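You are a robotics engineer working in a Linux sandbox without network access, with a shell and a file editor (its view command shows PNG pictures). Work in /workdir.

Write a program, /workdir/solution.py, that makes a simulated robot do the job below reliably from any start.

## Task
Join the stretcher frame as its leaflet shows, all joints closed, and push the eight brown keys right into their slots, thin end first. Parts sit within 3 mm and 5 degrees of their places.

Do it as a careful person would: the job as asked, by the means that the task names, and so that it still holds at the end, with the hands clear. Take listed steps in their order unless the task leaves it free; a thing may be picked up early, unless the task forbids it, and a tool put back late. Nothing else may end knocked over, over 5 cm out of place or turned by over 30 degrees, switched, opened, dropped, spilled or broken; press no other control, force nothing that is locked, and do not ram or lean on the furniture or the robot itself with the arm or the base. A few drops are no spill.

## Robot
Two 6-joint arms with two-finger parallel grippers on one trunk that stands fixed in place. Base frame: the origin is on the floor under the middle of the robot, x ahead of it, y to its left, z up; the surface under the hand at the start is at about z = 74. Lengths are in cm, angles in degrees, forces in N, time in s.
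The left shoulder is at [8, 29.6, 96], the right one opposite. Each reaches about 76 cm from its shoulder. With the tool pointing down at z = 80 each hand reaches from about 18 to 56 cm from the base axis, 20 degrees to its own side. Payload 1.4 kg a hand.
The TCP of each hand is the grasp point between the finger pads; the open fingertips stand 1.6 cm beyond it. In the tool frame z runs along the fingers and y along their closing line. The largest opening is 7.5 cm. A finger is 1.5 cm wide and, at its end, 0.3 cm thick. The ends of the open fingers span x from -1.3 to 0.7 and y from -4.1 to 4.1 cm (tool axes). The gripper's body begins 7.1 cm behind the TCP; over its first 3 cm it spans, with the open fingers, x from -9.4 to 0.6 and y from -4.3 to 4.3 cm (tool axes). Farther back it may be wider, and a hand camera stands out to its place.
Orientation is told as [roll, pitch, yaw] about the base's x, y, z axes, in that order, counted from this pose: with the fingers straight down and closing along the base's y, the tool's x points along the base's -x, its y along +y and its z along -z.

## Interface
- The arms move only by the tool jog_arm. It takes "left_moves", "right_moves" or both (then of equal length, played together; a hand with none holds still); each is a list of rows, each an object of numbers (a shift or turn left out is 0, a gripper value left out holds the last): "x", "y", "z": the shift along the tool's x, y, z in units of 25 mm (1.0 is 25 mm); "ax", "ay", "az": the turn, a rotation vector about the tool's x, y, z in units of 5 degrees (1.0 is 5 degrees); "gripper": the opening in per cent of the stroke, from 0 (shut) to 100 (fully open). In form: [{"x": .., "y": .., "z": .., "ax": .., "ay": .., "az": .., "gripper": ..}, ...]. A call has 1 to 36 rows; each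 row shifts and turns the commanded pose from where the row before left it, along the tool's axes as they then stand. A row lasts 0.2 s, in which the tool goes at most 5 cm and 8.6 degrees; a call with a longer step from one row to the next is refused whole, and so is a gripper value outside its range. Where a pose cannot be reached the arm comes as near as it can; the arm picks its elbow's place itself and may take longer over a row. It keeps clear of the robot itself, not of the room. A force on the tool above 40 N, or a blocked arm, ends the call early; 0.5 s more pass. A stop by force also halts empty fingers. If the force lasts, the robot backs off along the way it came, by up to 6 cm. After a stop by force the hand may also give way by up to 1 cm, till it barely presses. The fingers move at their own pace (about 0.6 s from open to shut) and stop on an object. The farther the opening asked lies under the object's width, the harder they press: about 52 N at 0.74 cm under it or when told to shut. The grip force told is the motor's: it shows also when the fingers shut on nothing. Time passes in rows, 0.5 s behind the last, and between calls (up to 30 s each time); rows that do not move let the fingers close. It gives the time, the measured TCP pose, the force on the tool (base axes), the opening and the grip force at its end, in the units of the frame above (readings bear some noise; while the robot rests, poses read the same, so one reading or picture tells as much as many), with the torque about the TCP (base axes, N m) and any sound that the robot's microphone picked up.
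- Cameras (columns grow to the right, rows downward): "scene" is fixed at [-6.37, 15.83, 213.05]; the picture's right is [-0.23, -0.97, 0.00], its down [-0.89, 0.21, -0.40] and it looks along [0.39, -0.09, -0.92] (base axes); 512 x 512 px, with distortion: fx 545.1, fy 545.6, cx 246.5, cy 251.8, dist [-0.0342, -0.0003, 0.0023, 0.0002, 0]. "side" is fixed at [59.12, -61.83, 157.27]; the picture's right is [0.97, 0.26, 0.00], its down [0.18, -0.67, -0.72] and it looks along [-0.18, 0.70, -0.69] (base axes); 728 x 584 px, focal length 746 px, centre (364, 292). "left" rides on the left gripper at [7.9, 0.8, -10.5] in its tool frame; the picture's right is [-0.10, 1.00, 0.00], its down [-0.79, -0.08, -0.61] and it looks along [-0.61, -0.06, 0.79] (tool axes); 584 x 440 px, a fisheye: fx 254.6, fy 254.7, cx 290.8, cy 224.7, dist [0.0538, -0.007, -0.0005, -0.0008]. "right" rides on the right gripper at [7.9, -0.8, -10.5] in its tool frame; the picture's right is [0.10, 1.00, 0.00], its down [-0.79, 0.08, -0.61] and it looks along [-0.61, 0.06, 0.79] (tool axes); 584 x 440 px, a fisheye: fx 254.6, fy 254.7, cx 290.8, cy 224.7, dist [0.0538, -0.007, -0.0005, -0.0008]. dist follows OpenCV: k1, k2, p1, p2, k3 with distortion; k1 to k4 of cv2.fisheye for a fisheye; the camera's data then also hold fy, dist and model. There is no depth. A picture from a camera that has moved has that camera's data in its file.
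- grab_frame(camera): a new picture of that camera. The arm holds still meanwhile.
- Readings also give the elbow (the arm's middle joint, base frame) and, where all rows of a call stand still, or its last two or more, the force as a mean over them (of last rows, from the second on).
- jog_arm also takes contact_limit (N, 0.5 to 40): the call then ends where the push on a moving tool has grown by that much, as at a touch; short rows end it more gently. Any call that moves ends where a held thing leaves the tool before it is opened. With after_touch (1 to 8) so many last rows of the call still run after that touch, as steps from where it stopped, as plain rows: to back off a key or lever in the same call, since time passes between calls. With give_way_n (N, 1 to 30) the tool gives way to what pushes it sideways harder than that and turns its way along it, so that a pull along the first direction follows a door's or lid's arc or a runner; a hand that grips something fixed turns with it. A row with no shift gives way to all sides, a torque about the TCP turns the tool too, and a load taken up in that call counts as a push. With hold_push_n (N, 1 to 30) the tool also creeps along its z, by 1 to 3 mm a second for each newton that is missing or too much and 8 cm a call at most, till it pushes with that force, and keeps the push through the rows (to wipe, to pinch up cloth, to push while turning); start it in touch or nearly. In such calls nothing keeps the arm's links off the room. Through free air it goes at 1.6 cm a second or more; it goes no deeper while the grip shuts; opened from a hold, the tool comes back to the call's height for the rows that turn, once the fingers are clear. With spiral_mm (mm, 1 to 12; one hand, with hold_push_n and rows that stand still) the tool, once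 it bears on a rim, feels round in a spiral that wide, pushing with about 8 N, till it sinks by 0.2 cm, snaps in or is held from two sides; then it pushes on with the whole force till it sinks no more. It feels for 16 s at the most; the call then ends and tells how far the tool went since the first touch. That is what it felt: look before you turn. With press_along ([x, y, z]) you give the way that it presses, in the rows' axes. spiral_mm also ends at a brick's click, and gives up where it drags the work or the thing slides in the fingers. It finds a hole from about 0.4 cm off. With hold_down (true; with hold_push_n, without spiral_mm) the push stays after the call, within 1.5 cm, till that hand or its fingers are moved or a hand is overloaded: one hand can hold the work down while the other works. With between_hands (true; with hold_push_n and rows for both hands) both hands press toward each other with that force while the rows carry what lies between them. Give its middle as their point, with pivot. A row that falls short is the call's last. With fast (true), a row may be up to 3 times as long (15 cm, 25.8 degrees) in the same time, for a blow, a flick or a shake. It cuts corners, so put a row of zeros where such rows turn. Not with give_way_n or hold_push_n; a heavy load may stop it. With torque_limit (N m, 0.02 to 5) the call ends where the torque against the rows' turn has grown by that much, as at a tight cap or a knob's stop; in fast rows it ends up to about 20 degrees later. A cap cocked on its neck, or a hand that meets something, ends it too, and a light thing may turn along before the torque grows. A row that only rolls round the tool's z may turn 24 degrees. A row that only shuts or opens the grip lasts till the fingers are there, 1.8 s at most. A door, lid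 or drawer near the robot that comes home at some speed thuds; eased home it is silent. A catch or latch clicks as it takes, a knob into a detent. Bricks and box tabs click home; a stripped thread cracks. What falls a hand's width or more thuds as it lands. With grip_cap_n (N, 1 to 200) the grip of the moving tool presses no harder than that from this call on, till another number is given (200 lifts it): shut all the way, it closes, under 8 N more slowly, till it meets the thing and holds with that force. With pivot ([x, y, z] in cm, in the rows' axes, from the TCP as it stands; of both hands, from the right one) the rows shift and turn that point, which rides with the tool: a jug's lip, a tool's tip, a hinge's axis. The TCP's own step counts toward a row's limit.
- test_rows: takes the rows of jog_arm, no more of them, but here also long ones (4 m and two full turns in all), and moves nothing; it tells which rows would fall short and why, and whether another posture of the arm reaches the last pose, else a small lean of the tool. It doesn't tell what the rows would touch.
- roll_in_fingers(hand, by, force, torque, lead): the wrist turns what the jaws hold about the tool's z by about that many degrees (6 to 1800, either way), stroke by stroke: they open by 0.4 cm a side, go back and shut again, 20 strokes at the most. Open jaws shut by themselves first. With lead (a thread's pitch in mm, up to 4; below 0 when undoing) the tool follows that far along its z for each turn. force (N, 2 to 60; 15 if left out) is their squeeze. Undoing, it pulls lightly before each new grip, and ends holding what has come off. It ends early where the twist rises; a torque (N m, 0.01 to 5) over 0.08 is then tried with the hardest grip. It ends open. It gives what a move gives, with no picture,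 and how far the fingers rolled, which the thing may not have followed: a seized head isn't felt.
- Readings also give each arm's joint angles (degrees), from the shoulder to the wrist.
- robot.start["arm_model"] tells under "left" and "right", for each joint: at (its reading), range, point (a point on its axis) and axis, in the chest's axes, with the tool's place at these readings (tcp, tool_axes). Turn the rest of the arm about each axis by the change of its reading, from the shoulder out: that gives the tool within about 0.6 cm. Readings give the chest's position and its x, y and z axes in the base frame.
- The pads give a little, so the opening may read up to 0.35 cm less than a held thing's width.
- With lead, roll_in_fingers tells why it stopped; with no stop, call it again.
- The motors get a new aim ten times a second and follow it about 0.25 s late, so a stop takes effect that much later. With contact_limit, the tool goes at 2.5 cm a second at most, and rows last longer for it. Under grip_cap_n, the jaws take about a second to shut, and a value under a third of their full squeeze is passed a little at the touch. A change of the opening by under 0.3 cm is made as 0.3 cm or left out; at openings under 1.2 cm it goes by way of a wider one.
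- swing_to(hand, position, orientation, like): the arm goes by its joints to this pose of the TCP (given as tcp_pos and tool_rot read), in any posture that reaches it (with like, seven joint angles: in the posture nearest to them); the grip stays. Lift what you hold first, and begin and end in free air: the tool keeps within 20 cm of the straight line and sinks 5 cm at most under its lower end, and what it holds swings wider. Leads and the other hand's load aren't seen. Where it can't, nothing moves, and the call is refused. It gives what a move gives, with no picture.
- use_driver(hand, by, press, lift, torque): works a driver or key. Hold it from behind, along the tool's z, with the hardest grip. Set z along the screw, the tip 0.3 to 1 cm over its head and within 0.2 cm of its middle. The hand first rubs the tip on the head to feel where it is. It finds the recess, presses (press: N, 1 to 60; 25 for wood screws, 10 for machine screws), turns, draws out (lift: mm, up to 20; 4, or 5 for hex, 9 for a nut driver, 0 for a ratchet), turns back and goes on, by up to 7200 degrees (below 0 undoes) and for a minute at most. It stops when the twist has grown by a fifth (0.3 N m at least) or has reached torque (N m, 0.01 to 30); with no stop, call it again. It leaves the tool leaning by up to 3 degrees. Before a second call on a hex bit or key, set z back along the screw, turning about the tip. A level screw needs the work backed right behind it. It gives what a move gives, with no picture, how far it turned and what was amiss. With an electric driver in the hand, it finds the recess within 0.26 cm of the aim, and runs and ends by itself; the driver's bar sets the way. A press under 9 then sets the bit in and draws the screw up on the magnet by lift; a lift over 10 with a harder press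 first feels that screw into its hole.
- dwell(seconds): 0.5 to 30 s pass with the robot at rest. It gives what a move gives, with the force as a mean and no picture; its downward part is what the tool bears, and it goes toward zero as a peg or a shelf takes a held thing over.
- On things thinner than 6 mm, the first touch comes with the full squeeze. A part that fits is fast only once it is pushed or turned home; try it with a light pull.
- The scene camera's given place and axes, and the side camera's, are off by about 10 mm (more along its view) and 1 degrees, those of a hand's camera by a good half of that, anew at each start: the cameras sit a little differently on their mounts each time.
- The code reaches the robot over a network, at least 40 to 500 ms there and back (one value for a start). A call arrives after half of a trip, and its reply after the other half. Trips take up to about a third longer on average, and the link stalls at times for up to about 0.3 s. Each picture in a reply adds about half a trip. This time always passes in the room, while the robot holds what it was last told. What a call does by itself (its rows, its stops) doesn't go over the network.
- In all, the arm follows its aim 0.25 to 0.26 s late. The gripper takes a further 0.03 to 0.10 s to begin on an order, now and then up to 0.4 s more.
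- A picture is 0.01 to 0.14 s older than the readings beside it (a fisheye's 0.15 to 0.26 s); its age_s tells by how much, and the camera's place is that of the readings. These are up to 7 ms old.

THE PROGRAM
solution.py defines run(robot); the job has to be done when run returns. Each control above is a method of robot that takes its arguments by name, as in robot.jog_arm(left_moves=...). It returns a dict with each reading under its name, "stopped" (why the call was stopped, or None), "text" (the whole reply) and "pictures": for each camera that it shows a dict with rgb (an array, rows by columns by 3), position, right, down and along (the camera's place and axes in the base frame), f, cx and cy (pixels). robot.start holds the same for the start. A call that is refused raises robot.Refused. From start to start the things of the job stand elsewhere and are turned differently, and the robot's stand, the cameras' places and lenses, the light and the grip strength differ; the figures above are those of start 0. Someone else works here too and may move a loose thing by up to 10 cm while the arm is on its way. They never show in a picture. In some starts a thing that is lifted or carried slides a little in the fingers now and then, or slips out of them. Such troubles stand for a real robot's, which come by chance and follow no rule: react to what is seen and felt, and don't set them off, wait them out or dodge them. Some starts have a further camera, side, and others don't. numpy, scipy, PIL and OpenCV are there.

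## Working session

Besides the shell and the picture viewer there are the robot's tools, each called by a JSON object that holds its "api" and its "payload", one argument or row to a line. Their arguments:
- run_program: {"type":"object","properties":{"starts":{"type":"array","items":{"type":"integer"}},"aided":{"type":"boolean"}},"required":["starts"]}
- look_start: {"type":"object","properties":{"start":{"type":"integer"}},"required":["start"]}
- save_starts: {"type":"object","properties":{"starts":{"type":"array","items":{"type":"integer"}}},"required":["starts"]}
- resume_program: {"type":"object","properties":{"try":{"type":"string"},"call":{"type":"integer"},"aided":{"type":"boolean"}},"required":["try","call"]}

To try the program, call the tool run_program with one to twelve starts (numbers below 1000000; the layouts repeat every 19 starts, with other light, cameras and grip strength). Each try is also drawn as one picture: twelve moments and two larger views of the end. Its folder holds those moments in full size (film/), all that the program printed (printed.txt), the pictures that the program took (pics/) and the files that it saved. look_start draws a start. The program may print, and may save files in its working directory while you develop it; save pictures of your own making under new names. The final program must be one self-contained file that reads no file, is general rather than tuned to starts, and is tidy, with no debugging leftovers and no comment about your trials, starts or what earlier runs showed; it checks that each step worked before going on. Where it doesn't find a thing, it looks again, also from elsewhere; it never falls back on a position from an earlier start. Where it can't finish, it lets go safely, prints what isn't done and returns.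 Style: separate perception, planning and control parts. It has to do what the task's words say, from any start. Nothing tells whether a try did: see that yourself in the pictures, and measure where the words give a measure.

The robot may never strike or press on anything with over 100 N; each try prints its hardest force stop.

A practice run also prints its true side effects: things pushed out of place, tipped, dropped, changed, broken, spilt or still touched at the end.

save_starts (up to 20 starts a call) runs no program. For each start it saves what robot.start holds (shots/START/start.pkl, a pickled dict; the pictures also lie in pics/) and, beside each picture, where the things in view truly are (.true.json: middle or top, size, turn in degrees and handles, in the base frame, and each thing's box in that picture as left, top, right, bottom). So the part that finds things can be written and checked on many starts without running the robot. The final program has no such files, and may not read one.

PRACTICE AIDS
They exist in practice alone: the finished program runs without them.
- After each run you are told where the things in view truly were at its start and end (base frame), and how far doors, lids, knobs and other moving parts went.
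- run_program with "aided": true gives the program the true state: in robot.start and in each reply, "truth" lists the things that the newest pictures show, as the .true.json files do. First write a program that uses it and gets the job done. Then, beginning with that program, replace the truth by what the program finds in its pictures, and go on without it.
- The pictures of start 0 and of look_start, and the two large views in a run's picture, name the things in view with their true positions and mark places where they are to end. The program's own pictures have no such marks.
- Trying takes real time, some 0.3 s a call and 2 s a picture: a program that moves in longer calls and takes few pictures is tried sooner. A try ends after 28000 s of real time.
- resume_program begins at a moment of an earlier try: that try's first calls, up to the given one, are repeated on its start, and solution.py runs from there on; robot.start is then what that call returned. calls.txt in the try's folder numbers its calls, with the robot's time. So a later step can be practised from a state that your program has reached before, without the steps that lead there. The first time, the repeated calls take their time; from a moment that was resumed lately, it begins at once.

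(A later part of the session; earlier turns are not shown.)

{"api": "run_program", "payload": {
  "starts": [136,137,138,139,140,141,142,143,144,145,146,147]
}}

```text
start 136: the program ran to its end; ended at 1609 s after 972 calls; force stops 0; side effects: none; picture: runs/063_start136/film.png
truly, at the start (base frame, cm): stamped stretcher bar middle [54.6, 14.2, 75.7], turned -89.0 degrees; long stretcher bar middle [25.6, 5.6, 75.7], turned 88.0 degrees; short stretcher bar middle [39.2, 13.3, 75.7], turned 83.0 degrees; short stretcher bar middle [34.6, 39.1, 75.7], turned -111.0 degrees; cross brace middle [55.2, 39.6, 75.7], turned -93.0 degrees; canvas key middle [36.1, -10.6, 75.9], turned 177.0 degrees; canvas key middle [35.7, -18.6, 75.9], turned 177.0 degrees; canvas key middle [41.3, -10.9, 75.9], turned 177.0 degrees; canvas key middle [40.9, -18.9, 75.9], turned 177.0 degrees; canvas key middle [46.5, -11.2, 75.9], turned 177.0 degrees; canvas key middle [46.1, -19.2, 75.9], turned 177.0 degrees; canvas key middle [51.7, -11.5, 75.9], turned 177.0 degrees; canvas key middle [51.3, -19.5, 75.9], turned 177.0 degrees; paint box middle [43.8, -47.0, 75.3], turned -90.0 degrees; green small tube middle [44.4, -40.4, 75.4], turned -90.0 degrees; yellow small tube middle [44.4, -53.6, 75.4], turned 90.0 degrees
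truly, at the end (base frame, cm): stamped stretcher bar middle [46.3, 19.2, 75.7], turned -86.0 degrees; long stretcher bar middle [29.5, 18.1, 75.7], turned 94.0 degrees; short stretcher bar middle [39.0, 0.3, 75.7], turned 94.0 degrees; short stretcher bar middle [36.8, 37.0, 75.7], turned -86.0 degrees; cross brace middle [37.9, 18.6, 75.7], turned -86.0 degrees; canvas key middle [32.1, 5.1, 75.7], turned 94.0 degrees; canvas key middle [35.8, 1.8, 75.7], turned -177.0 degrees; canvas key middle [43.7, 32.2, 75.7], turned -86.0 degrees; canvas key middle [42.1, 2.2, 75.7], turned -175.0 degrees; canvas key middle [45.4, 5.9, 75.7], turned -86.0 degrees; canvas key middle [33.7, 35.1, 75.7], turned 4.0 degrees; canvas key middle [30.4, 31.4, 75.7], turned 93.0 degrees; canvas key middle [40.1, 35.5, 75.7], turned 3.0 degrees; dipper cup middle [29.0, 56.5, 75.7], turned 90.0 degrees; dipper cup middle [37.0, 56.5, 75.7], turned 90.0 degrees; head rail middle [29.0, 68.5, 74.6], turned -90.0 degrees

start 137: the program ran to its end; ended at 1900 s after 934 calls; force stops 0; side effects: none; picture: runs/063_start137/film.png
truly, at the start (base frame, cm): stamped stretcher bar middle [62.2, 9.4, 75.7], turned -90.0 degrees; long stretcher bar middle [30.7, 12.2, 75.7], turned 89.0 degrees; short stretcher bar middle [38.9, 43.3, 75.7], turned -110.0 degrees; short stretcher bar middle [59.9, 43.5, 75.7], turned 18.0 degrees; cross brace middle [45.5, 16.6, 75.7], turned -25.0 degrees; canvas key middle [38.3, -7.8, 75.9], turned -175.0 degrees; canvas key middle [39.0, -15.8, 75.9], turned -175.0 degrees; canvas key middle [43.5, -7.4, 75.9], turned -175.0 degrees; canvas key middle [44.1, -15.4, 75.9], turned -175.0 degrees; canvas key middle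 [48.7, -7.0, 75.9], turned -175.0 degrees; canvas key middle [49.3, -15.0, 75.9], turned -175.0 degrees; canvas key middle [53.9, -6.6, 75.9], turned -175.0 degrees; canvas key middle [54.5, -14.6, 75.9], turned -175.0 degrees; key rest middle [46.4, -11.6, 74.8], turned -85.0 degrees; green small tube middle [49.4, -35.4, 75.4], turned -90.0 degrees; black small tube middle [54.6, -35.4, 75.4], turned -90.0 degrees
truly, at the end (base frame, cm): stamped stretcher bar middle [51.1, 23.1, 75.7], turned -88.0 degrees; long stretcher bar middle [34.2, 22.4, 75.7], turned 93.0 degrees; short stretcher bar middle [41.8, 41.1, 75.7], turned -87.0 degrees; short stretcher bar middle [43.4, 4.4, 75.7], turned 93.0 degrees; cross brace middle [42.6, 22.8, 75.7], turned -87.0 degrees; canvas key middle [35.4, 35.6, 75.7], turned 92.0 degrees; canvas key middle [38.7, 39.3, 75.7], turned 5.0 degrees; canvas key middle [36.6, 9.3, 75.7], turned 92.0 degrees; canvas key middle [40.2, 5.9, 75.7], turned -178.0 degrees; canvas key middle [50.0, 9.8, 75.7], turned -88.0 degrees; canvas key middle [46.5, 6.2, 75.7], turned -177.0 degrees; canvas key middle [48.8, 36.3, 75.7], turned -88.0 degrees; canvas key middle [45.1, 39.6, 75.7], turned 2.0 degrees; dipper cup middle [34.0, 61.5, 75.7], turned 90.0 degrees; dipper cup middle [42.0, 61.5, 75.7], turned 90.0 degrees; head rail middle [34.0, 73.5, 74.6], turned -90.0 degrees

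start 138: the program ran to its end; ended at 1873 s after 1107 calls; force stops 0; side effects: none; picture: runs/063_start138/film.png
truly, at the start (base frame, cm): stamped stretcher bar middle [69.1, -4.3, 75.7], turned 99.0 degrees; long stretcher bar middle [30.4, -2.4, 75.7], turned 88.0 degrees; short stretcher bar middle [54.7, 20.3, 75.7], turned 92.0 degrees; short stretcher bar middle [44.7, 30.9, 75.7], turned 92.0 degrees; cross brace middle [52.6, 3.3, 75.7], turned 142.0 degrees; canvas key middle [40.7, -23.6, 75.9], turned -156.0 degrees; canvas key middle [44.0, -30.9, 75.9], turned -156.0 degrees; canvas key middle [45.5, -21.5, 75.9], turned -156.0 degrees; canvas key middle [48.7, -28.8, 75.9], turned -156.0 degrees; canvas key middle [50.2, -19.4, 75.9], turned -156.0 degrees; canvas key middle [53.5, -26.7, 75.9], turned -156.0 degrees; canvas key middle [55.0, -17.3, 75.9], turned -156.0 degrees; canvas key middle [58.2, -24.6, 75.9], turned -156.0 degrees; dipper cup middle [34.0, 41.5, 75.7], turned 90.0 degrees; dipper cup middle [42.0, 41.5, 75.7], turned 90.0 degrees; head rail middle [34.0, 53.5, 74.6], turned -90.0 degrees
truly, at the end (base frame, cm): stamped stretcher bar middle [51.8, 10.4, 75.7], turned -85.0 degrees; long stretcher bar middle [35.0, 8.9, 75.7], turned 95.0 degrees; short stretcher bar middle [41.9, 28.0, 75.7], turned -85.0 degrees; short stretcher bar middle [45.0, -8.7, 75.7], turned 95.0 degrees; cross brace middle [43.4, 9.7, 75.7], turned 95.0 degrees; canvas key middle [35.6, 22.2, 75.7], turned 94.0 degrees; canvas key middle [45.2, 26.6, 75.7], turned 5.0 degrees; canvas key middle [37.8, -4.0, 75.7], turned 95.0 degrees; canvas key middle [41.6, -7.2, 75.7], turned -176.0 degrees; canvas key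 middle [51.1, -2.9, 75.7], turned -85.0 degrees; canvas key middle [48.0, -6.6, 75.7], turned -174.0 degrees; canvas key middle [49.0, 23.4, 75.7], turned -86.0 degrees; canvas key middle [38.8, 26.1, 75.7], turned 6.0 degrees; head rail middle [34.0, 53.5, 74.6], turned -90.0 degrees; dipper cup middle [34.0, 41.5, 75.7], turned 90.0 degrees; star knob middle [41.5, 50.0, 74.7], turned 90.0 degrees

start 139: the program ran to its end; ended at 1957 s after 984 calls; force stops 0; side effects: none; picture: runs/063_start139/film.png
truly, at the start (base frame, cm): stamped stretcher bar middle [66.9, 24.5, 75.7], turned 98.0 degrees; long stretcher bar middle [33.9, 18.3, 75.7], turned 89.0 degrees; short stretcher bar middle [53.2, 30.2, 75.7], turned -28.0 degrees; short stretcher bar middle [37.5, 44.5, 75.7], turned 76.0 degrees; cross brace middle [45.4, 10.9, 75.7], turned -52.0 degrees; canvas key middle [35.9, -13.0, 75.9], turned -159.0 degrees; canvas key middle [38.7, -20.5, 75.9], turned -159.0 degrees; canvas key middle [40.8, -11.2, 75.9], turned -159.0 degrees; canvas key middle [43.6, -18.7, 75.9], turned -159.0 degrees; canvas key middle [45.6, -9.4, 75.9], turned -159.0 degrees; canvas key middle [48.4, -16.8, 75.9], turned -159.0 degrees; canvas key middle [50.5, -7.5, 75.9], turned -159.0 degrees; canvas key middle [53.3, -15.0, 75.9], turned -159.0 degrees; green small tube middle [49.4, -40.4, 75.4], turned -90.0 degrees; paint box middle [48.8, -47.0, 75.3], turned -90.0 degrees; yellow small tube middle [49.4, -53.6, 75.4], turned 90.0 degrees
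truly, at the end (base frame, cm): stamped stretcher bar middle [50.4, 26.1, 75.7], turned -89.0 degrees; long stretcher bar middle [33.5, 25.9, 75.7], turned 91.0 degrees; short stretcher bar middle [41.6, 44.4, 75.7], turned -89.0 degrees; short stretcher bar middle [42.3, 7.6, 75.7], turned 91.0 degrees; cross brace middle [42.0, 26.0, 75.7], turned -89.0 degrees; canvas key middle [35.0, 39.1, 75.7], turned 91.0 degrees; canvas key middle [44.8, 42.8, 75.7], turned 1.0 degrees; canvas key middle [35.5, 12.7, 75.7], turned 91.0 degrees; canvas key middle [38.5, 42.6, 75.7], turned 2.0 degrees; canvas key middle [48.9, 12.9, 75.7], turned -89.0 degrees; canvas key middle [39.1, 9.3, 75.7], turned -180.0 degrees; canvas key middle [48.4, 39.2, 75.7], turned -89.0 degrees; canvas key middle [45.5, 9.4, 75.7], turned -179.0 degrees; dipper cup middle [34.0, 56.5, 75.7], turned 90.0 degrees; head rail middle [34.0, 68.5, 74.6], turned -90.0 degrees; dipper cup middle [42.0, 56.5, 75.7], turned 90.0 degrees

start 140: the program ran to its end; ended at 746 s after 384 calls; force stops 0; side effects: none; picture: runs/063_start140/film.png
truly, at the start (base frame, cm): stamped stretcher bar middle [64.6, -0.4, 75.7], turned 100.0 degrees; long stretcher bar middle [31.4, 14.6, 75.7], turned 93.0 degrees; short stretcher bar middle [39.6, 47.5, 75.7], turned 125.0 degrees; short stretcher bar middle [52.6, 12.4, 75.7], turned -25.0 degrees; cross brace middle [59.8, 40.8, 75.7], turned -109.0 degrees; canvas key middle [38.2, -10.6, 75.9], turned 180.0 degrees; canvas key middle [38.2, -18.6, 75.9], turned 180.0 degrees; canvas key middle [43.4, -10.6, 75.9], turned 180.0 degrees; canvas key middle [43.4, -18.6, 75.9], turned 180.0 degrees; canvas key middle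 [48.6, -10.7, 75.9], turned 180.0 degrees; canvas key middle [48.6, -18.7, 75.9], turned 180.0 degrees; canvas key middle [53.8, -10.7, 75.9], turned 180.0 degrees; canvas key middle [53.8, -18.7, 75.9], turned 180.0 degrees; key rest middle [46.0, -15.1, 74.8], turned -90.0 degrees; green small tube middle [49.4, -35.4, 75.4], turned -90.0 degrees; black small tube middle [54.6, -35.4, 75.4], turned -90.0 degrees
truly, at the end (base frame, cm): stamped stretcher bar middle [51.4, 29.5, 75.7], turned -89.0 degrees; long stretcher bar middle [28.8, 29.3, 75.7], turned 90.0 degrees; short stretcher bar middle [42.8, 47.9, 75.7], turned -90.0 degrees; short stretcher bar middle [43.2, 11.1, 75.7], turned 90.0 degrees; cross brace middle [39.8, 8.0, 75.7], turned -93.0 degrees; canvas key middle [38.2, -10.6, 75.9], turned 180.0 degrees; canvas key middle [38.2, -18.6, 75.9], turned 180.0 degrees; canvas key middle [43.4, -10.6, 75.9], turned 180.0 degrees; canvas key middle [43.4, -18.6, 75.9], turned 180.0 degrees; canvas key middle [48.6, -10.7, 75.9], turned 180.0 degrees; canvas key middle [48.6, -18.7, 75.9], turned 180.0 degrees; canvas key middle [53.8, -10.7, 75.9], turned 180.0 degrees; canvas key middle [53.8, -18.7, 75.9], turned 180.0 degrees; dipper cup middle [34.0, 61.5, 75.7], turned 90.0 degrees; dipper cup middle [42.0, 61.5, 75.7], turned 90.0 degrees; head rail middle [34.0, 73.5, 74.6], turned -90.0 degrees
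Stopped: a part lies out of reach
Not done: the frame is not joined, and the keys are not in.

start 141: the program ran to its end; ended at 1899 s after 1108 calls; force stops 0; side effects: none; picture: runs/063_start141/film.png
truly, at the start (base frame, cm): stamped stretcher bar middle [67.5, -0.3, 75.7], turned -73.0 degrees; long stretcher bar middle [35.0, 3.0, 75.7], turned 91.0 degrees; short stretcher bar middle [48.1, 29.3, 75.7], turned 157.0 degrees; short stretcher bar middle [49.3, 8.8, 75.7], turned 31.0 degrees; cross brace middle [65.0, 30.5, 75.7], turned 22.0 degrees; canvas key middle [43.7, -25.1, 75.9], turned 180.0 degrees; canvas key middle [43.7, -33.1, 75.9], turned -180.0 degrees; canvas key middle [48.9, -25.1, 75.9], turned 180.0 degrees; canvas key middle [48.9, -33.1, 75.9], turned -180.0 degrees; canvas key middle [54.1, -25.1, 75.9], turned 180.0 degrees; canvas key middle [54.1, -33.1, 75.9], turned -180.0 degrees; canvas key middle [59.3, -25.1, 75.9], turned 180.0 degrees; canvas key middle [59.3, -33.1, 75.9], turned -180.0 degrees; green small tube middle [54.4, -50.4, 75.4], turned -90.0 degrees; paint box middle [53.8, -57.0, 75.3], turned -90.0 degrees; yellow small tube middle [54.4, -63.6, 75.4], turned 90.0 degrees
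truly, at the end (base frame, cm): stamped stretcher bar middle [61.6, 3.6, 75.7], turned -95.0 degrees; long stretcher bar middle [44.7, 5.0, 75.7], turned 85.0 degrees; short stretcher bar middle [54.8, 22.7, 75.7], turned -95.0 degrees; short stretcher bar middle [51.6, -14.0, 75.7], turned 85.0 degrees; cross brace middle [53.2, 4.3, 75.7], turned 85.0 degrees; canvas key middle [47.6, 18.0, 75.7], turned 85.0 degrees; canvas key middle [51.5, 21.2, 75.7], turned -4.0 degrees; canvas key middle [45.3, -8.3, 75.7], turned 85.0 degrees; canvas key middle [48.6, -12.0, 75.7], turned 174.0 degrees; canvas key middle [58.7, -9.4, 75.7], turned -95.0 degrees; canvas key middle [54.9, -12.6, 75.7], turned 175.0 degrees; canvas key middle [61.0, 16.9, 75.7], turned -95.0 degrees; canvas key middle [57.8, 20.7, 75.7], turned -6.0 degrees; dipper cup middle [39.0, 46.5, 75.7], turned 90.0 degrees; head rail middle [39.0, 58.5, 74.6], turned -90.0 degrees; star knob middle [46.5, 55.0, 74.7], turned 90.0 degrees

start 142: the program ran to its end; ended at 1879 s after 947 calls; force stops 0; side effects: none; picture: runs/063_start142/film.png
truly, at the start (base frame, cm): stamped stretcher bar middle [64.3, 7.3, 75.7], turned 91.0 degrees; long stretcher bar middle [31.5, 17.7, 75.7], turned 93.0 degrees; short stretcher bar middle [47.3, 15.2, 75.7], turned 73.0 degrees; short stretcher bar middle [43.2, 47.9, 75.7], turned 102.0 degrees; cross brace middle [57.3, 39.1, 75.7], turned 76.0 degrees; canvas key middle [33.5, -15.4, 75.9], turned -174.0 degrees; canvas key middle [34.3, -23.3, 75.9], turned -174.0 degrees; canvas key middle [38.7, -14.8, 75.9], turned -174.0 degrees; canvas key middle [39.5, -22.8, 75.9], turned -174.0 degrees; canvas key middle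 [43.9, -14.3, 75.9], turned -174.0 degrees; canvas key middle [44.7, -22.3, 75.9], turned -174.0 degrees; canvas key middle [49.0, -13.8, 75.9], turned -174.0 degrees; canvas key middle [49.9, -21.7, 75.9], turned -174.0 degrees; paint box middle [48.8, -47.0, 75.3], turned -90.0 degrees; green small tube middle [49.4, -40.4, 75.4], turned -90.0 degrees; yellow small tube middle [49.4, -53.6, 75.4], turned 90.0 degrees
truly, at the end (base frame, cm): stamped stretcher bar middle [51.2, 25.0, 75.7], turned -89.0 degrees; long stretcher bar middle [34.3, 24.8, 75.7], turned 91.0 degrees; short stretcher bar middle [43.0, 6.5, 75.7], turned 91.0 degrees; short stretcher bar middle [42.4, 43.3, 75.7], turned -89.0 degrees; cross brace middle [42.7, 24.9, 75.7], turned 91.0 degrees; canvas key middle [35.9, 38.1, 75.7], turned 91.0 degrees; canvas key middle [45.6, 41.7, 75.7], turned 0.0 degrees; canvas key middle [36.2, 11.7, 75.7], turned 91.0 degrees; canvas key middle [39.3, 41.5, 75.7], turned 1.0 degrees; canvas key middle [49.7, 11.8, 75.7], turned -89.0 degrees; canvas key middle [39.8, 8.2, 75.7], turned 179.0 degrees; canvas key middle [49.3, 38.2, 75.7], turned -89.0 degrees; canvas key middle [46.2, 8.3, 75.7], turned -179.0 degrees; dipper cup middle [34.0, 56.5, 75.7], turned 90.0 degrees; dipper cup middle [42.0, 56.5, 75.7], turned 90.0 degrees; head rail middle [34.0, 68.5, 74.6], turned -90.0 degrees

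start 143: the program ran to its end; ended at 1629 s after 937 calls; force stops 0; side effects: none; picture: runs/063_start143/film.png
truly, at the start (base frame, cm): stamped stretcher bar middle [65.2, -2.2, 75.7], turned -80.0 degrees; long stretcher bar middle [42.9, 13.4, 75.7], turned 79.0 degrees; short stretcher bar middle [43.2, 38.5, 75.7], turned -89.0 degrees; short stretcher bar middle [40.1, 45.8, 75.7], turned 94.0 degrees; cross brace middle [72.9, 43.8, 75.7], turned 77.0 degrees; canvas key middle [34.8, -12.1, 75.9], turned 179.0 degrees; canvas key middle [34.7, -20.1, 75.9], turned 179.0 degrees; canvas key middle [40.0, -12.2, 75.9], turned 179.0 degrees; canvas key middle [39.9, -20.2, 75.9], turned 179.0 degrees; canvas key middle [45.2, -12.2, 75.9], turned 179.0 degrees; canvas key middle [45.1, -20.2, 75.9], turned 179.0 degrees; canvas key middle [50.4, -12.3, 75.9], turned 179.0 degrees; canvas key middle [50.3, -20.3, 75.9], turned 179.0 degrees; paint box middle [48.8, -47.0, 75.3], turned -90.0 degrees; yellow small tube middle [49.4, -53.6, 75.4], turned 90.0 degrees; green small tube middle [49.4, -40.4, 75.4], turned -90.0 degrees
truly, at the end (base frame, cm): stamped stretcher bar middle [50.6, 22.4, 75.7], turned -90.0 degrees; long stretcher bar middle [33.7, 22.4, 75.7], turned 90.0 degrees; short stretcher bar middle [42.0, 4.0, 75.7], turned 90.0 degrees; short stretcher bar middle [42.2, 40.8, 75.7], turned -90.0 degrees; cross brace middle [42.1, 22.4, 75.7], turned 90.0 degrees; canvas key middle [35.5, 35.6, 75.7], turned 90.0 degrees; canvas key middle [39.0, 39.1, 75.7], turned 1.0 degrees; canvas key middle [35.3, 9.3, 75.7], turned 89.0 degrees; canvas key middle [38.8, 5.8, 75.7], turned 178.0 degrees;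 canvas key middle [48.9, 35.6, 75.7], turned -91.0 degrees; canvas key middle [45.4, 39.1, 75.7], turned 0.0 degrees; canvas key middle [48.8, 9.2, 75.7], turned -90.0 degrees; canvas key middle [45.2, 5.7, 75.7], turned 180.0 degrees; dipper cup middle [34.0, 56.5, 75.7], turned 90.0 degrees; head rail middle [34.0, 68.5, 74.6], turned -90.0 degrees; dipper cup middle [42.0, 56.5, 75.7], turned 90.0 degrees

start 144: the program ran to its end; ended at 1730 s after 1108 calls; force stops 0; side effects: none; picture: runs/063_start144/film.png
truly, at the start (base frame, cm): stamped stretcher bar middle [64.0, 10.1, 75.7], turned -79.0 degrees; long stretcher bar middle [34.3, -6.2, 75.7], turned 92.0 degrees; short stretcher bar middle [37.1, 39.2, 75.7], turned 165.0 degrees; short stretcher bar middle [49.3, 15.5, 75.7], turned 134.0 degrees; cross brace middle [58.5, 41.9, 75.7], turned 19.0 degrees; canvas key middle [43.7, -15.1, 75.9], turned 180.0 degrees; canvas key middle [43.7, -23.1, 75.9], turned -180.0 degrees; canvas key middle [48.9, -15.1, 75.9], turned 180.0 degrees; canvas key middle [48.9, -23.1, 75.9], turned -180.0 degrees; canvas key middle [54.1, -15.1, 75.9], turned 180.0 degrees; canvas key middle [54.1, -23.1, 75.9], turned -180.0 degrees; canvas key middle [59.3, -15.1, 75.9], turned 180.0 degrees; canvas key middle [59.3, -23.1, 75.9], turned -180.0 degrees; key rest middle [51.5, -19.5, 74.8], turned -90.0 degrees; green small tube middle [54.4, -40.4, 75.4], turned -90.0 degrees; black small tube middle [59.6, -40.4, 75.4], turned -90.0 degrees
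truly, at the end (base frame, cm): stamped stretcher bar middle [59.8, 27.7, 75.7], turned -87.0 degrees; long stretcher bar middle [43.0, 26.9, 75.7], turned 93.0 degrees; short stretcher bar middle [50.6, 45.7, 75.7], turned -87.0 degrees; short stretcher bar middle [52.3, 8.9, 75.7], turned 93.0 degrees; cross brace middle [51.4, 27.3, 75.7], turned 93.0 degrees; canvas key middle [45.3, 13.8, 75.7], turned 92.0 degrees; canvas key middle [47.5, 43.7, 75.7], turned 5.0 degrees; canvas key middle [44.0, 40.2, 75.7], turned 92.0 degrees; canvas key middle [49.0, 10.5, 75.7], turned -178.0 degrees; canvas key middle [57.5, 40.8, 75.7], turned -87.0 degrees; canvas key middle [55.4, 10.8, 75.7], turned -177.0 degrees; canvas key middle [58.7, 14.4, 75.7], turned -88.0 degrees; canvas key middle [53.8, 44.1, 75.7], turned 2.0 degrees; dipper cup middle [39.0, 56.5, 75.7], turned 90.0 degrees; head rail middle [39.0, 68.5, 74.6], turned -90.0 degrees; dipper cup middle [47.0, 56.5, 75.7], turned 90.0 degrees

start 145: the program ran to its end; ended at 1911 s after 999 calls; force stops 0; side effects: none; picture: runs/063_start145/film.png
truly, at the start (base frame, cm): stamped stretcher bar middle [55.9, 17.9, 75.7], turned -94.0 degrees; long stretcher bar middle [27.6, 24.7, 75.7], turned 90.0 degrees; short stretcher bar middle [40.8, 21.0, 75.7], turned -65.0 degrees; short stretcher bar middle [49.5, 51.7, 75.7], turned 121.0 degrees; cross brace middle [40.7, 37.6, 75.7], turned 101.0 degrees; canvas key middle [40.6, -10.8, 75.9], turned 180.0 degrees; canvas key middle [40.6, -18.8, 75.9], turned 180.0 degrees; canvas key middle [45.8, -10.8, 75.9], turned 180.0 degrees; canvas key middle [45.8, -18.8, 75.9], turned 180.0 degrees; canvas key middle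 [51.0, -10.9, 75.9], turned 180.0 degrees; canvas key middle [51.0, -18.9, 75.9], turned 180.0 degrees; canvas key middle [56.2, -10.9, 75.9], turned 180.0 degrees; canvas key middle [56.2, -18.9, 75.9], turned 180.0 degrees; paint box middle [43.8, -42.0, 75.3], turned -90.0 degrees; yellow small tube middle [44.4, -48.6, 75.4], turned 90.0 degrees; green small tube middle [44.4, -35.4, 75.4], turned -90.0 degrees
truly, at the end (base frame, cm): stamped stretcher bar middle [46.1, 26.8, 75.7], turned -89.0 degrees; long stretcher bar middle [29.3, 26.4, 75.7], turned 91.0 degrees; short stretcher bar middle [38.1, 8.2, 75.7], turned 92.0 degrees; short stretcher bar middle [37.2, 45.0, 75.7], turned -88.0 degrees; cross brace middle [37.7, 26.6, 75.7], turned 92.0 degrees; canvas key middle [44.1, 40.0, 75.7], turned -88.0 degrees; canvas key middle [41.3, 10.0, 75.7], turned -179.0 degrees; canvas key middle [44.7, 13.6, 75.7], turned -87.0 degrees; canvas key middle [34.9, 9.8, 75.7], turned -179.0 degrees; canvas key middle [31.3, 13.2, 75.7], turned 91.0 degrees; canvas key middle [34.1, 43.2, 75.7], turned 3.0 degrees; canvas key middle [30.7, 39.6, 75.7], turned 91.0 degrees; canvas key middle [40.5, 43.4, 75.7], turned 2.0 degrees; dipper cup middle [29.0, 61.5, 75.7], turned 90.0 degrees; dipper cup middle [37.0, 61.5, 75.7], turned 90.0 degrees; head rail middle [29.0, 73.5, 74.6], turned -90.0 degrees

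start 146: the program ran to its end; ended at 1586 s after 900 calls; force stops 0; side effects: none; picture: runs/063_start146/film.png
truly, at the start (base frame, cm): stamped stretcher bar middle [67.3, -15.2, 75.7], turned 90.0 degrees; long stretcher bar middle [35.2, -0.3, 75.7], turned 90.0 degrees; short stretcher bar middle [50.1, 33.5, 75.7], turned -10.0 degrees; short stretcher bar middle [45.3, -0.6, 75.7], turned 30.0 degrees; cross brace middle [63.2, 32.3, 75.7], turned 8.0 degrees; canvas key middle [44.4, -23.0, 75.9], turned 176.0 degrees; canvas key middle [43.9, -31.0, 75.9], turned 176.0 degrees; canvas key middle [49.6, -23.4, 75.9], turned 176.0 degrees; canvas key middle [49.1, -31.4, 75.9], turned 176.0 degrees; canvas key middle [54.8, -23.8, 75.9], turned 176.0 degrees; canvas key middle [54.2, -31.8, 75.9], turned 176.0 degrees; canvas key middle [60.0, -24.1, 75.9], turned 176.0 degrees; canvas key middle [59.4, -32.1, 75.9], turned 176.0 degrees; dipper cup middle [39.0, 46.5, 75.7], turned 90.0 degrees; dipper cup middle [47.0, 46.5, 75.7], turned 90.0 degrees; head rail middle [39.0, 58.5, 74.6], turned -90.0 degrees
truly, at the end (base frame, cm): stamped stretcher bar middle [57.8, 3.1, 75.7], turned -89.0 degrees; long stretcher bar middle [41.0, 2.8, 75.7], turned 91.0 degrees; short stretcher bar middle [49.1, 21.4, 75.7], turned -89.0 degrees; short stretcher bar middle [49.8, -15.4, 75.7], turned 91.0 degrees; cross brace middle [49.4, 3.0, 75.7], turned 91.0 degrees; canvas key middle [42.9, -10.3, 75.7], turned 91.0 degrees; canvas key middle [46.6, -13.8, 75.7], turned -180.0 degrees; canvas key middle [55.9, 16.3, 75.7], turned -89.0 degrees; canvas key middle [53.0, -13.6, 75.7], turned -178.0 degrees; canvas key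 middle [56.4, -10.1, 75.7], turned -89.0 degrees; canvas key middle [45.9, 19.6, 75.7], turned 2.0 degrees; canvas key middle [42.4, 16.1, 75.7], turned 91.0 degrees; canvas key middle [52.3, 19.7, 75.7], turned 0.0 degrees; dipper cup middle [39.0, 46.5, 75.7], turned 90.0 degrees; head rail middle [39.0, 58.5, 74.6], turned -90.0 degrees; star knob middle [46.5, 55.0, 74.7], turned 90.0 degrees

start 147: the program ran to its end; ended at 1753 s after 1005 calls; force stops 0; side effects: none; picture: runs/063_start147/film.png
truly, at the start (base frame, cm): stamped stretcher bar middle [62.6, 10.1, 75.7], turned -92.0 degrees; long stretcher bar middle [31.0, 10.0, 75.7], turned 92.0 degrees; short stretcher bar middle [47.4, -0.1, 75.7], turned 63.0 degrees; short stretcher bar middle [45.4, 30.0, 75.7], turned 121.0 degrees; cross brace middle [48.3, 19.2, 75.7], turned -100.0 degrees; canvas key middle [39.8, -18.7, 75.9], turned -173.0 degrees; canvas key middle [40.7, -26.7, 75.9], turned -173.0 degrees; canvas key middle [45.0, -18.1, 75.9], turned -173.0 degrees; canvas key middle [45.9, -26.1, 75.9], turned -173.0 degrees; canvas key middle [50.2, -17.5, 75.9], turned -173.0 degrees; canvas key middle [51.1, -25.5, 75.9], turned -173.0 degrees; canvas key middle [55.3, -17.0, 75.9], turned -173.0 degrees; canvas key middle [56.2, -24.9, 75.9], turned -173.0 degrees; green small tube middle [49.4, -45.4, 75.4], turned -90.0 degrees; paint box middle [48.8, -52.0, 75.3], turned -90.0 degrees; yellow small tube middle [49.4, -58.6, 75.4], turned 90.0 degrees
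truly, at the end (base frame, cm): stamped stretcher bar middle [51.3, 24.6, 75.7], turned -89.0 degrees; long stretcher bar middle [34.4, 24.5, 75.7], turned 91.0 degrees; short stretcher bar middle [43.0, 6.2, 75.7], turned 91.0 degrees; short stretcher bar middle [42.7, 43.0, 75.7], turned -89.0 degrees; cross brace middle [42.8, 24.6, 75.7], turned 91.0 degrees; canvas key middle [36.2, 11.3, 75.7], turned 90.0 degrees; canvas key middle [39.5, 41.2, 75.7], turned 1.0 degrees; canvas key middle [36.0, 37.7, 75.7], turned 90.0 degrees; canvas key middle [39.8, 7.8, 75.7], turned 179.0 degrees; canvas key middle [49.7, 11.4, 75.7], turned -90.0 degrees; canvas key middle [46.2, 7.9, 75.7], turned -179.0 degrees; canvas key middle [49.4, 37.8, 75.7], turned -88.0 degrees; canvas key middle [45.8, 41.3, 75.7], turned 0.0 degrees; dipper cup middle [34.0, 51.5, 75.7], turned 90.0 degrees; head rail middle [34.0, 63.5, 74.6], turned -90.0 degrees; dipper cup middle [42.0, 51.5, 75.7], turned 90.0 degrees
```

```bash
cd /workdir && ls runs/063_start140 && ls runs/063_start140/pics | tail -30 && cat runs/063_start140/printed.txt && tail -90 runs/063_start140/calls.txt | cut -c1-170
```

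```text
calls.txt
film
film.png
pics
printed.txt
solution.py
389_scene.json
389_scene.png
391_left.json
391_left.png
393_scene.json
393_scene.png
395_left.json
395_left.png
397_scene.json
397_scene.png
399_left.json
399_left.png
401_scene.json
401_scene.png
403_left.json
403_left.png
405_scene.json
405_scene.png
407_left.json
407_left.png
409_scene.json
409_scene.png
411_left.json
411_left.png
413_scene.json
413_scene.png
415_left.json
415_left.png
417_scene.json
417_scene.png
Stopped: a part lies out of reach
Not done: the frame is not joined, and the keys are not in.
295 520.2 s jog_arm
296 520.3 s grab_frame
297 526.2 s jog_arm
298 526.3 s grab_frame
299 531.6 s jog_arm
300 531.7 s grab_frame
301 536.0 s jog_arm
302 536.0 s grab_frame
303 539.6 s jog_arm
304 539.6 s grab_frame
305 546.1 s jog_arm
306 546.2 s grab_frame
307 551.9 s jog_arm
308 552.0 s grab_frame
309 556.1 s jog_arm
310 556.1 s grab_frame
311 559.5 s jog_arm
312 559.5 s grab_frame
313 566.6 s jog_arm
314 566.7 s grab_frame
315 573.2 s jog_arm
316 573.3 s grab_frame
317 578.2 s jog_arm
318 578.2 s grab_frame
319 582.7 s jog_arm
320 582.7 s grab_frame
321 588.6 s jog_arm
322 588.6 s grab_frame
323 593.7 s jog_arm
324 593.8 s grab_frame
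325 598.0 s jog_arm
326 598.1 s grab_frame
327 601.6 s jog_arm
328 601.7 s grab_frame
329 608.2 s jog_arm
330 608.3 s grab_frame
331 614.0 s jog_arm
332 614.0 s grab_frame
333 618.1 s jog_arm
334 618.1 s grab_frame
335 621.5 s jog_arm
336 621.5 s grab_frame
337 628.6 s jog_arm
338 628.6 s grab_frame
339 635.1 s jog_arm
340 635.2 s grab_frame
341 640.2 s jog_arm
342 640.3 s grab_frame
343 644.4 s jog_arm
344 644.4 s grab_frame
345 650.3 s jog_arm
346 650.4 s grab_frame
347 655.7 s jog_arm
348 655.7 s grab_frame
349 660.0 s jog_arm
350 660.0 s grab_frame
351 663.6 s jog_arm
352 663.6 s grab_frame
353 670.1 s jog_arm
354 670.2 s grab_frame
355 675.9 s jog_arm
356 675.9 s grab_frame
357 680.1 s jog_arm
358 680.2 s grab_frame
359 683.5 s jog_arm
360 683.5 s grab_frame
361 690.6 s jog_arm
362 690.7 s grab_frame
363 697.2 s jog_arm
364 697.3 s grab_frame
365 702.5 s jog_arm
366 702.6 s grab_frame
367 706.7 s jog_arm
368 706.8 s grab_frame
369 712.7 s jog_arm
370 712.7 s grab_frame
371 717.9 s jog_arm
372 717.9 s grab_frame
373 722.2 s jog_arm
374 722.3 s grab_frame
375 725.8 s jog_arm
376 725.9 s grab_frame
377 732.4 s jog_arm
378 732.4 s grab_frame
379 738.1 s jog_arm
380 738.2 s grab_frame
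381 742.5 s jog_arm
382 742.6 s grab_frame
383 746.1 s jog_arm
384 746.1 s grab_frame
```

View /workdir/runs/063_start140/film.png

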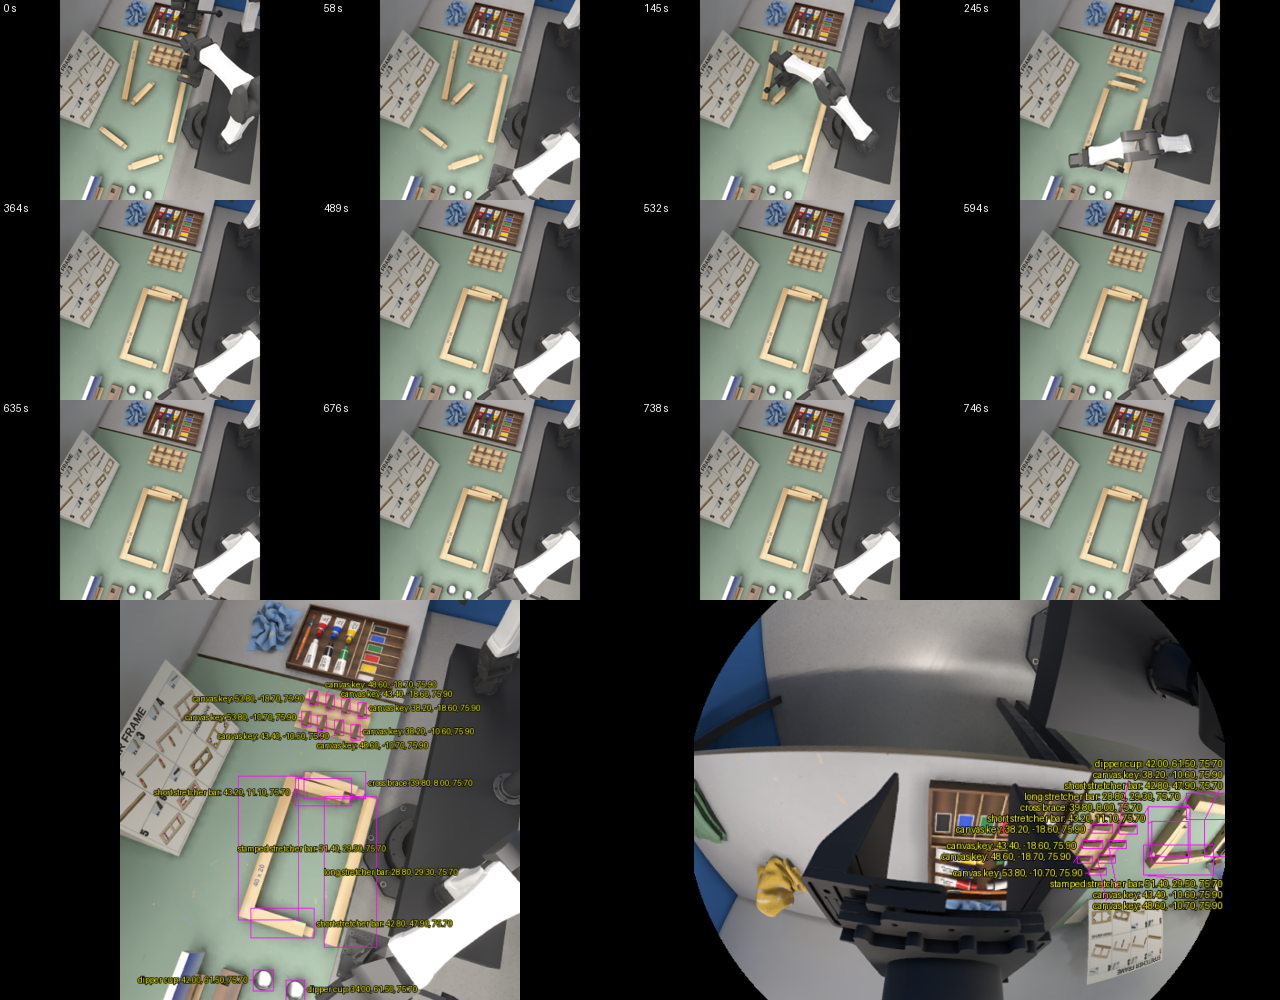

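```bash
cd /workdir && cat dev/p.py | head -30; ls runs/063_start140/pics | grep scene.png | tr '\n' ' '; awk '$1>=100 && $1<=260' runs/063_start140/calls.txt | awk '{printf "%s:%s:%s ", $1,$2,substr($4,1,4)}'; grep -n "^class \|    def " src/80_job.py src/60_plan.py src/75_skills.py | cut -c1-130
```

```text
import sys,glob,cv2,os,numpy as np
# p.py run cols scale first last [step] -> pics/m.png (the program's own pictures, by index)
run='/workdir/runs/'+sys.argv[1];cols=int(sys.argv[2]);sc=float(sys.argv[3])
num=lambda f:int(os.path.basename(f).split('_')[0])
fs=sorted((f for f in glob.glob(run+'/pics/*.png') if num(f)),key=num)
calls=[int(l.split()[0]) for l in open(run+'/calls.txt') if 'grab_frame' in l]
a=sys.argv[4:]
sel=[(c,f) for c,f in zip(calls,fs) if (str(c) in a[0].split(',') if ',' in a[0] else int(a[0])<=c<=int(a[1]))][::int(a[2]) if len(a)>2 else 1]
ims=[]
for c,f in sel:
    im=cv2.resize(cv2.imread(f),None,fx=sc,fy=sc,interpolation=cv2.INTER_AREA);cv2.putText(im,f'{c} {f.split("_")[-1][:-4]}',(5,20),0,.6,(0,255,255),2);ims.append(im)
H=max(i.shape[0] for i in ims);W=max(i.shape[1] for i in ims)
ims=[cv2.copyMakeBorder(i,0,H-i.shape[0],0,W-i.shape[1],0) for i in ims]
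while len(ims)%cols: ims.append(np.zeros_like(ims[0]))
cv2.imwrite('/workdir/pics/m.png',np.vstack([np.hstack(ims[i:i+cols]) for i in range(0,len(ims),cols)]));print([c for c,f in sel],len(calls),len(fs))
000_scene.png 004_scene.png 038_scene.png 269_scene.png 273_scene.png 277_scene.png 281_scene.png 285_scene.png 289_scene.png 293_scene.png 297_scene.png 301_scene.png 305_scene.png 309_scene.png 313_scene.png 317_scene.png 321_scene.png 325_scene.png 329_scene.png 333_scene.png 337_scene.png 341_scene.png 345_scene.png 349_scene.png 353_scene.png 357_scene.png 361_scene.png 365_scene.png 369_scene.png 373_scene.png 377_scene.png 381_scene.png 385_scene.png 389_scene.png 393_scene.png 397_scene.png 401_scene.png 405_scene.png 409_scene.png 413_scene.png 417_scene.png 100:195.8:jog_ 101:197.6:jog_ 102:197.6:grab 103:201.9:jog_ 104:202.0:grab 105:203.7:jog_ 106:204.5:jog_ 107:204.5:grab 108:205.5:jog_ 109:206.2:jog_ 110:207.0:jog_ 111:209.2:jog_ 112:210.0:jog_ 113:211.1:jog_ 114:212.3:jog_ 115:212.3:grab 116:216.9:jog_ 117:216.9:grab 118:217.9:jog_ 119:218.7:jog_ 120:220.0:jog_ 121:220.8:jog_ 122:221.9:jog_ 123:223.7:jog_ 124:223.7:grab 125:231.2:jog_ 126:231.2:grab 127:232.8:jog_ 128:235.1:jog_ 129:236.3:jog_ 130:237.4:jog_ 131:237.5:grab 132:241.3:jog_ 133:241.3:grab 134:242.5:jog_ 135:243.3:jog_ 136:244.6:jog_ 137:245.4:jog_ 138:246.5:jog_ 139:248.3:jog_ 140:248.3:grab 141:249.6:jog_ 142:249.7:grab 143:251.3:jog_ 144:252.0:jog_ 145:254.3:jog_ 146:255.5:jog_ 147:255.5:grab 148:256.7:jog_ 149:257.4:jog_ 150:258.2:jog_ 151:258.2:grab 152:260.0:jog_ 153:261.8:jog_ 154:262.9:jog_ 155:264.1:jog_ 156:265.2:jog_ 157:266.4:jog_ 158:267.6:jog_ 159:269.1:jog_ 160:270.1:jog_ 161:270.1:grab 162:271.9:jog_ 163:272.8:jog_ 164:272.9:grab 165:274.7:jog_ 166:274.7:grab 167:275.9:jog_ 168:276.6:jog_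 169:277.4:jog_ 170:278.1:jog_ 171:279.1:jog_ 172:280.9:jog_ 173:280.9:grab 174:286.3:jog_ 175:286.3:grab 176:288.2:jog_ 177:288.9:jog_ 178:289.7:jog_ 179:291.9:jog_ 180:293.0:jog_ 181:294.2:jog_ 182:294.2:grab 183:297.1:jog_ 184:297.1:grab 185:298.7:jog_ 186:299.4:jog_ 187:303.3:jog_ 188:304.1:jog_ 189:305.2:jog_ 190:307.0:jog_ 191:307.0:grab 192:308.9:jog_ 193:309.0:grab 194:310.7:jog_ 195:311.4:jog_ 196:313.7:jog_ 197:314.9:jog_ 198:314.9:grab 199:316.2:jog_ 200:317.0:jog_ 201:317.8:jog_ 202:317.8:grab 203:319.9:jog_ 204:321.6:jog_ 205:322.8:jog_ 206:324.0:jog_ 207:325.1:jog_ 208:326.3:jog_ 209:327.4:jog_ 210:329.0:jog_ 211:329.1:grab 212:330.9:jog_ 213:332.5:jog_ 214:332.6:grab 215:334.6:jog_ 216:334.7:grab 217:335.9:jog_ 218:337.1:jog_ 219:338.8:jog_ 220:338.9:grab 221:342.2:jog_ 222:342.2:grab 223:343.9:jog_ 224:344.7:jog_ 225:345.4:jog_ 226:347.6:jog_ 227:348.4:jog_ 228:349.6:jog_ 229:350.5:jog_ 230:350.6:grab 231:353.6:jog_ 232:354.8:jog_ 233:358.0:jog_ 234:358.1:grab 235:364.1:jog_ 236:364.1:grab 237:368.3:jog_ 238:368.3:grab 239:371.8:jog_ 240:371.9:grab 241:379.1:jog_ 242:379.1:grab 243:385.7:jog_ 244:385.8:grab 245:390.8:jog_ 246:390.9:grab 247:395.2:jog_ 248:395.3:grab 249:401.2:jog_ 250:401.3:grab 251:406.4:jog_ 252:406.5:grab 253:410.9:jog_ 254:410.9:grab 255:414.5:jog_ 256:414.6:grab 257:421.1:jog_ 258:421.2:grab 259:426.9:jog_ 260:426.9:grab src/80_job.py:10:class Job:
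src/80_job.py:13:    def __init__(self, robot):
src/80_job.py:24:    def may_try(self, limit, *what):
src/80_job.py:28:    def run(self):
src/80_job.py:44:    def note(self, setback):
src/80_job.py:51:    def rethink(self):
src/80_job.py:67:    def find_parts(self):
src/80_job.py:79:    def look_for(self, thing, turn):
src/80_job.py:94:    def topple(self, key, stray):
src/80_job.py:101:    def get_acquainted(self):
src/80_job.py:122:    def see_holes(self, bar, occasion):
src/80_job.py:130:    def right_bars(self):
src/80_job.py:149:    def join(self):
src/80_job.py:186:    def lay_stamped(self, frame):
src/80_job.py:197:    def stage(self, piece):
src/80_job.py:204:    def see_joint(self, piece):
src/80_job.py:215:    def look_over(self):
src/80_job.py:226:    def close_up(self):
src/80_job.py:233:    def press(self):
src/80_job.py:241:    def slide(self, bar):
src/80_job.py:255:    def key_up(self):
src/80_job.py:280:    def doubt_key(self, slot, key):
src/80_job.py:287:    def free_key(self, key):
src/80_job.py:302:    def bring(self, thing, goals=(), clear=(), finish=None):
src/80_job.py:340:    def finish(self):
src/60_plan.py:11:class Route:
src/60_plan.py:17:    def __init__(self, planner, thing, goals=(), clear=()):
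src/60_plan.py:42:    def possible(self):
src/60_plan.py:45:    def grasp(self, most_skew, least=LEAST_MARGIN):
src/60_plan.py:61:    def onward(self, hand, cost, direct, by_spot):
src/60_plan.py:77:    def destination(self, name, may_finish):
src/60_plan.py:95:class Planner:
src/60_plan.py:98:    def __init__(self, eyes):
src/60_plan.py:107:    def space(self, *without):
src/60_plan.py:112:    def choose_site(self):
src/60_plan.py:143:    def lanes(self):
src/60_plan.py:148:    def behind(self):
src/60_plan.py:152:    def hemmed_in(self, bar):
src/60_plan.py:159:    def waiting_place(self):
src/60_plan.py:162:    def spots(self, shape, space, clear):
src/60_plan.py:178:    def lying_in(self, zones, *without):
src/60_plan.py:182:    def hold_for(self, poses, holds, *without):
src/60_plan.py:195:    def drift(self, frame):
src/60_plan.py:199:    def press_for(self, frame):
src/60_plan.py:211:    def tipping_for(self, bar, side):
src/60_plan.py:237:    def drag_for(self, key):
src/60_plan.py:250:    def rake_for(self, stray):
src/60_plan.py:267:    def pull_for(self, bar, most_skew):
src/60_plan.py:293:    def viewpoint(self, points, normal, names=HANDS, height=86.0):
src/75_skills.py:22:class Skills:
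src/75_skills.py:25:    def __init__(self, robot, planner):
src/75_skills.py:30:    def park(self, *names):
src/75_skills.py:40:    def reach(self, name, tool, opening):
src/75_skills.py:48:    def survey(self):
src/75_skills.py:52:    def view(self, points, normal=UP, names=HANDS, height=86.0):
src/75_skills.py:58:    def hover(self, name, opening, thing, over, tolerance):
src/75_skills.py:75:    def descend(arm, tool, tolerance):
src/75_skills.py:84:    def take(self, thing, name, hold):
src/75_skills.py:104:    def feel_side(arm):
src/75_skills.py:115:    def grips(arm):
src/75_skills.py:118:    def check_grip(self, arm):
src/75_skills.py:122:    def look_at_load(self, arm, doubt=0.08):
src/75_skills.py:131:    def drop_of(self, thing):
src/75_skills.py:136:    def rise_of(arm):
src/75_skills.py:140:    def lift(self, arm):
src/75_skills.py:145:    def carry(self, arm, path):
src/75_skills.py:150:    def lay(self, arm, where):
src/75_skills.py:158:    def set_down(self, arm, tool, doubt):
src/75_skills.py:170:    def let_go(self, arm, gap=1.3):
src/75_skills.py:174:    def withdraw(self, arm, top):
src/75_skills.py:179:    def pull(self, bar, plan):
src/75_skills.py:191:    def drag(self, key, grasp, step):
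src/75_skills.py:201:    def rake(self, frame, grasp, way):
src/75_skills.py:212:    def tip_over(self, arm, where, side):
src/75_skills.py:227:    def jolt(self, frame):
src/75_skills.py:234:    def slide(self, frame, bar, grasp):
src/75_skills.py:257:    def thread(self, arm, frame, floor):
src/75_skills.py:279:    def press(self, frame, bar, grasp, farther):
src/75_skills.py:285:    def square_up(self, arm, frame, farther=0.0):
src/75_skills.py:311:    def leave_bar(self, arm):
src/75_skills.py:318:    def line_up(self, arm, frame, floor):
src/75_skills.py:338:    def ease(self, arm, frame):
src/75_skills.py:356:    def settle(self, arm):
src/75_skills.py:360:    def step_to(self, arm, where):
src/75_skills.py:364:    def glide(self, arm, frame, gap):
src/75_skills.py:390:    def straighten(self, arm, frame):
src/75_skills.py:402:    def aim(self, arm, slot, offset):
src/75_skills.py:409:        def miss():
src/75_skills.py:423:    def gauge(self, arm, frame, slot):
src/75_skills.py:431:    def enter(self, arm, frame, slot):
src/75_skills.py:450:    def seek(self, arm, frame, slot, offset):
src/75_skills.py:462:    def follow_slot(self, arm, frame, slot):
src/75_skills.py:473:    def draw_out(self, arm, frame, slot):
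src/75_skills.py:484:    def leave_key(self, arm, slot):
src/75_skills.py:492:    def squeeze(self, frame, slot, key, grasp):
src/75_skills.py:496:        def tool(back):
src/75_skills.py:516:    def recover(self, frame):
src/75_skills.py:535:    def put_down(self, arm, frame):
```

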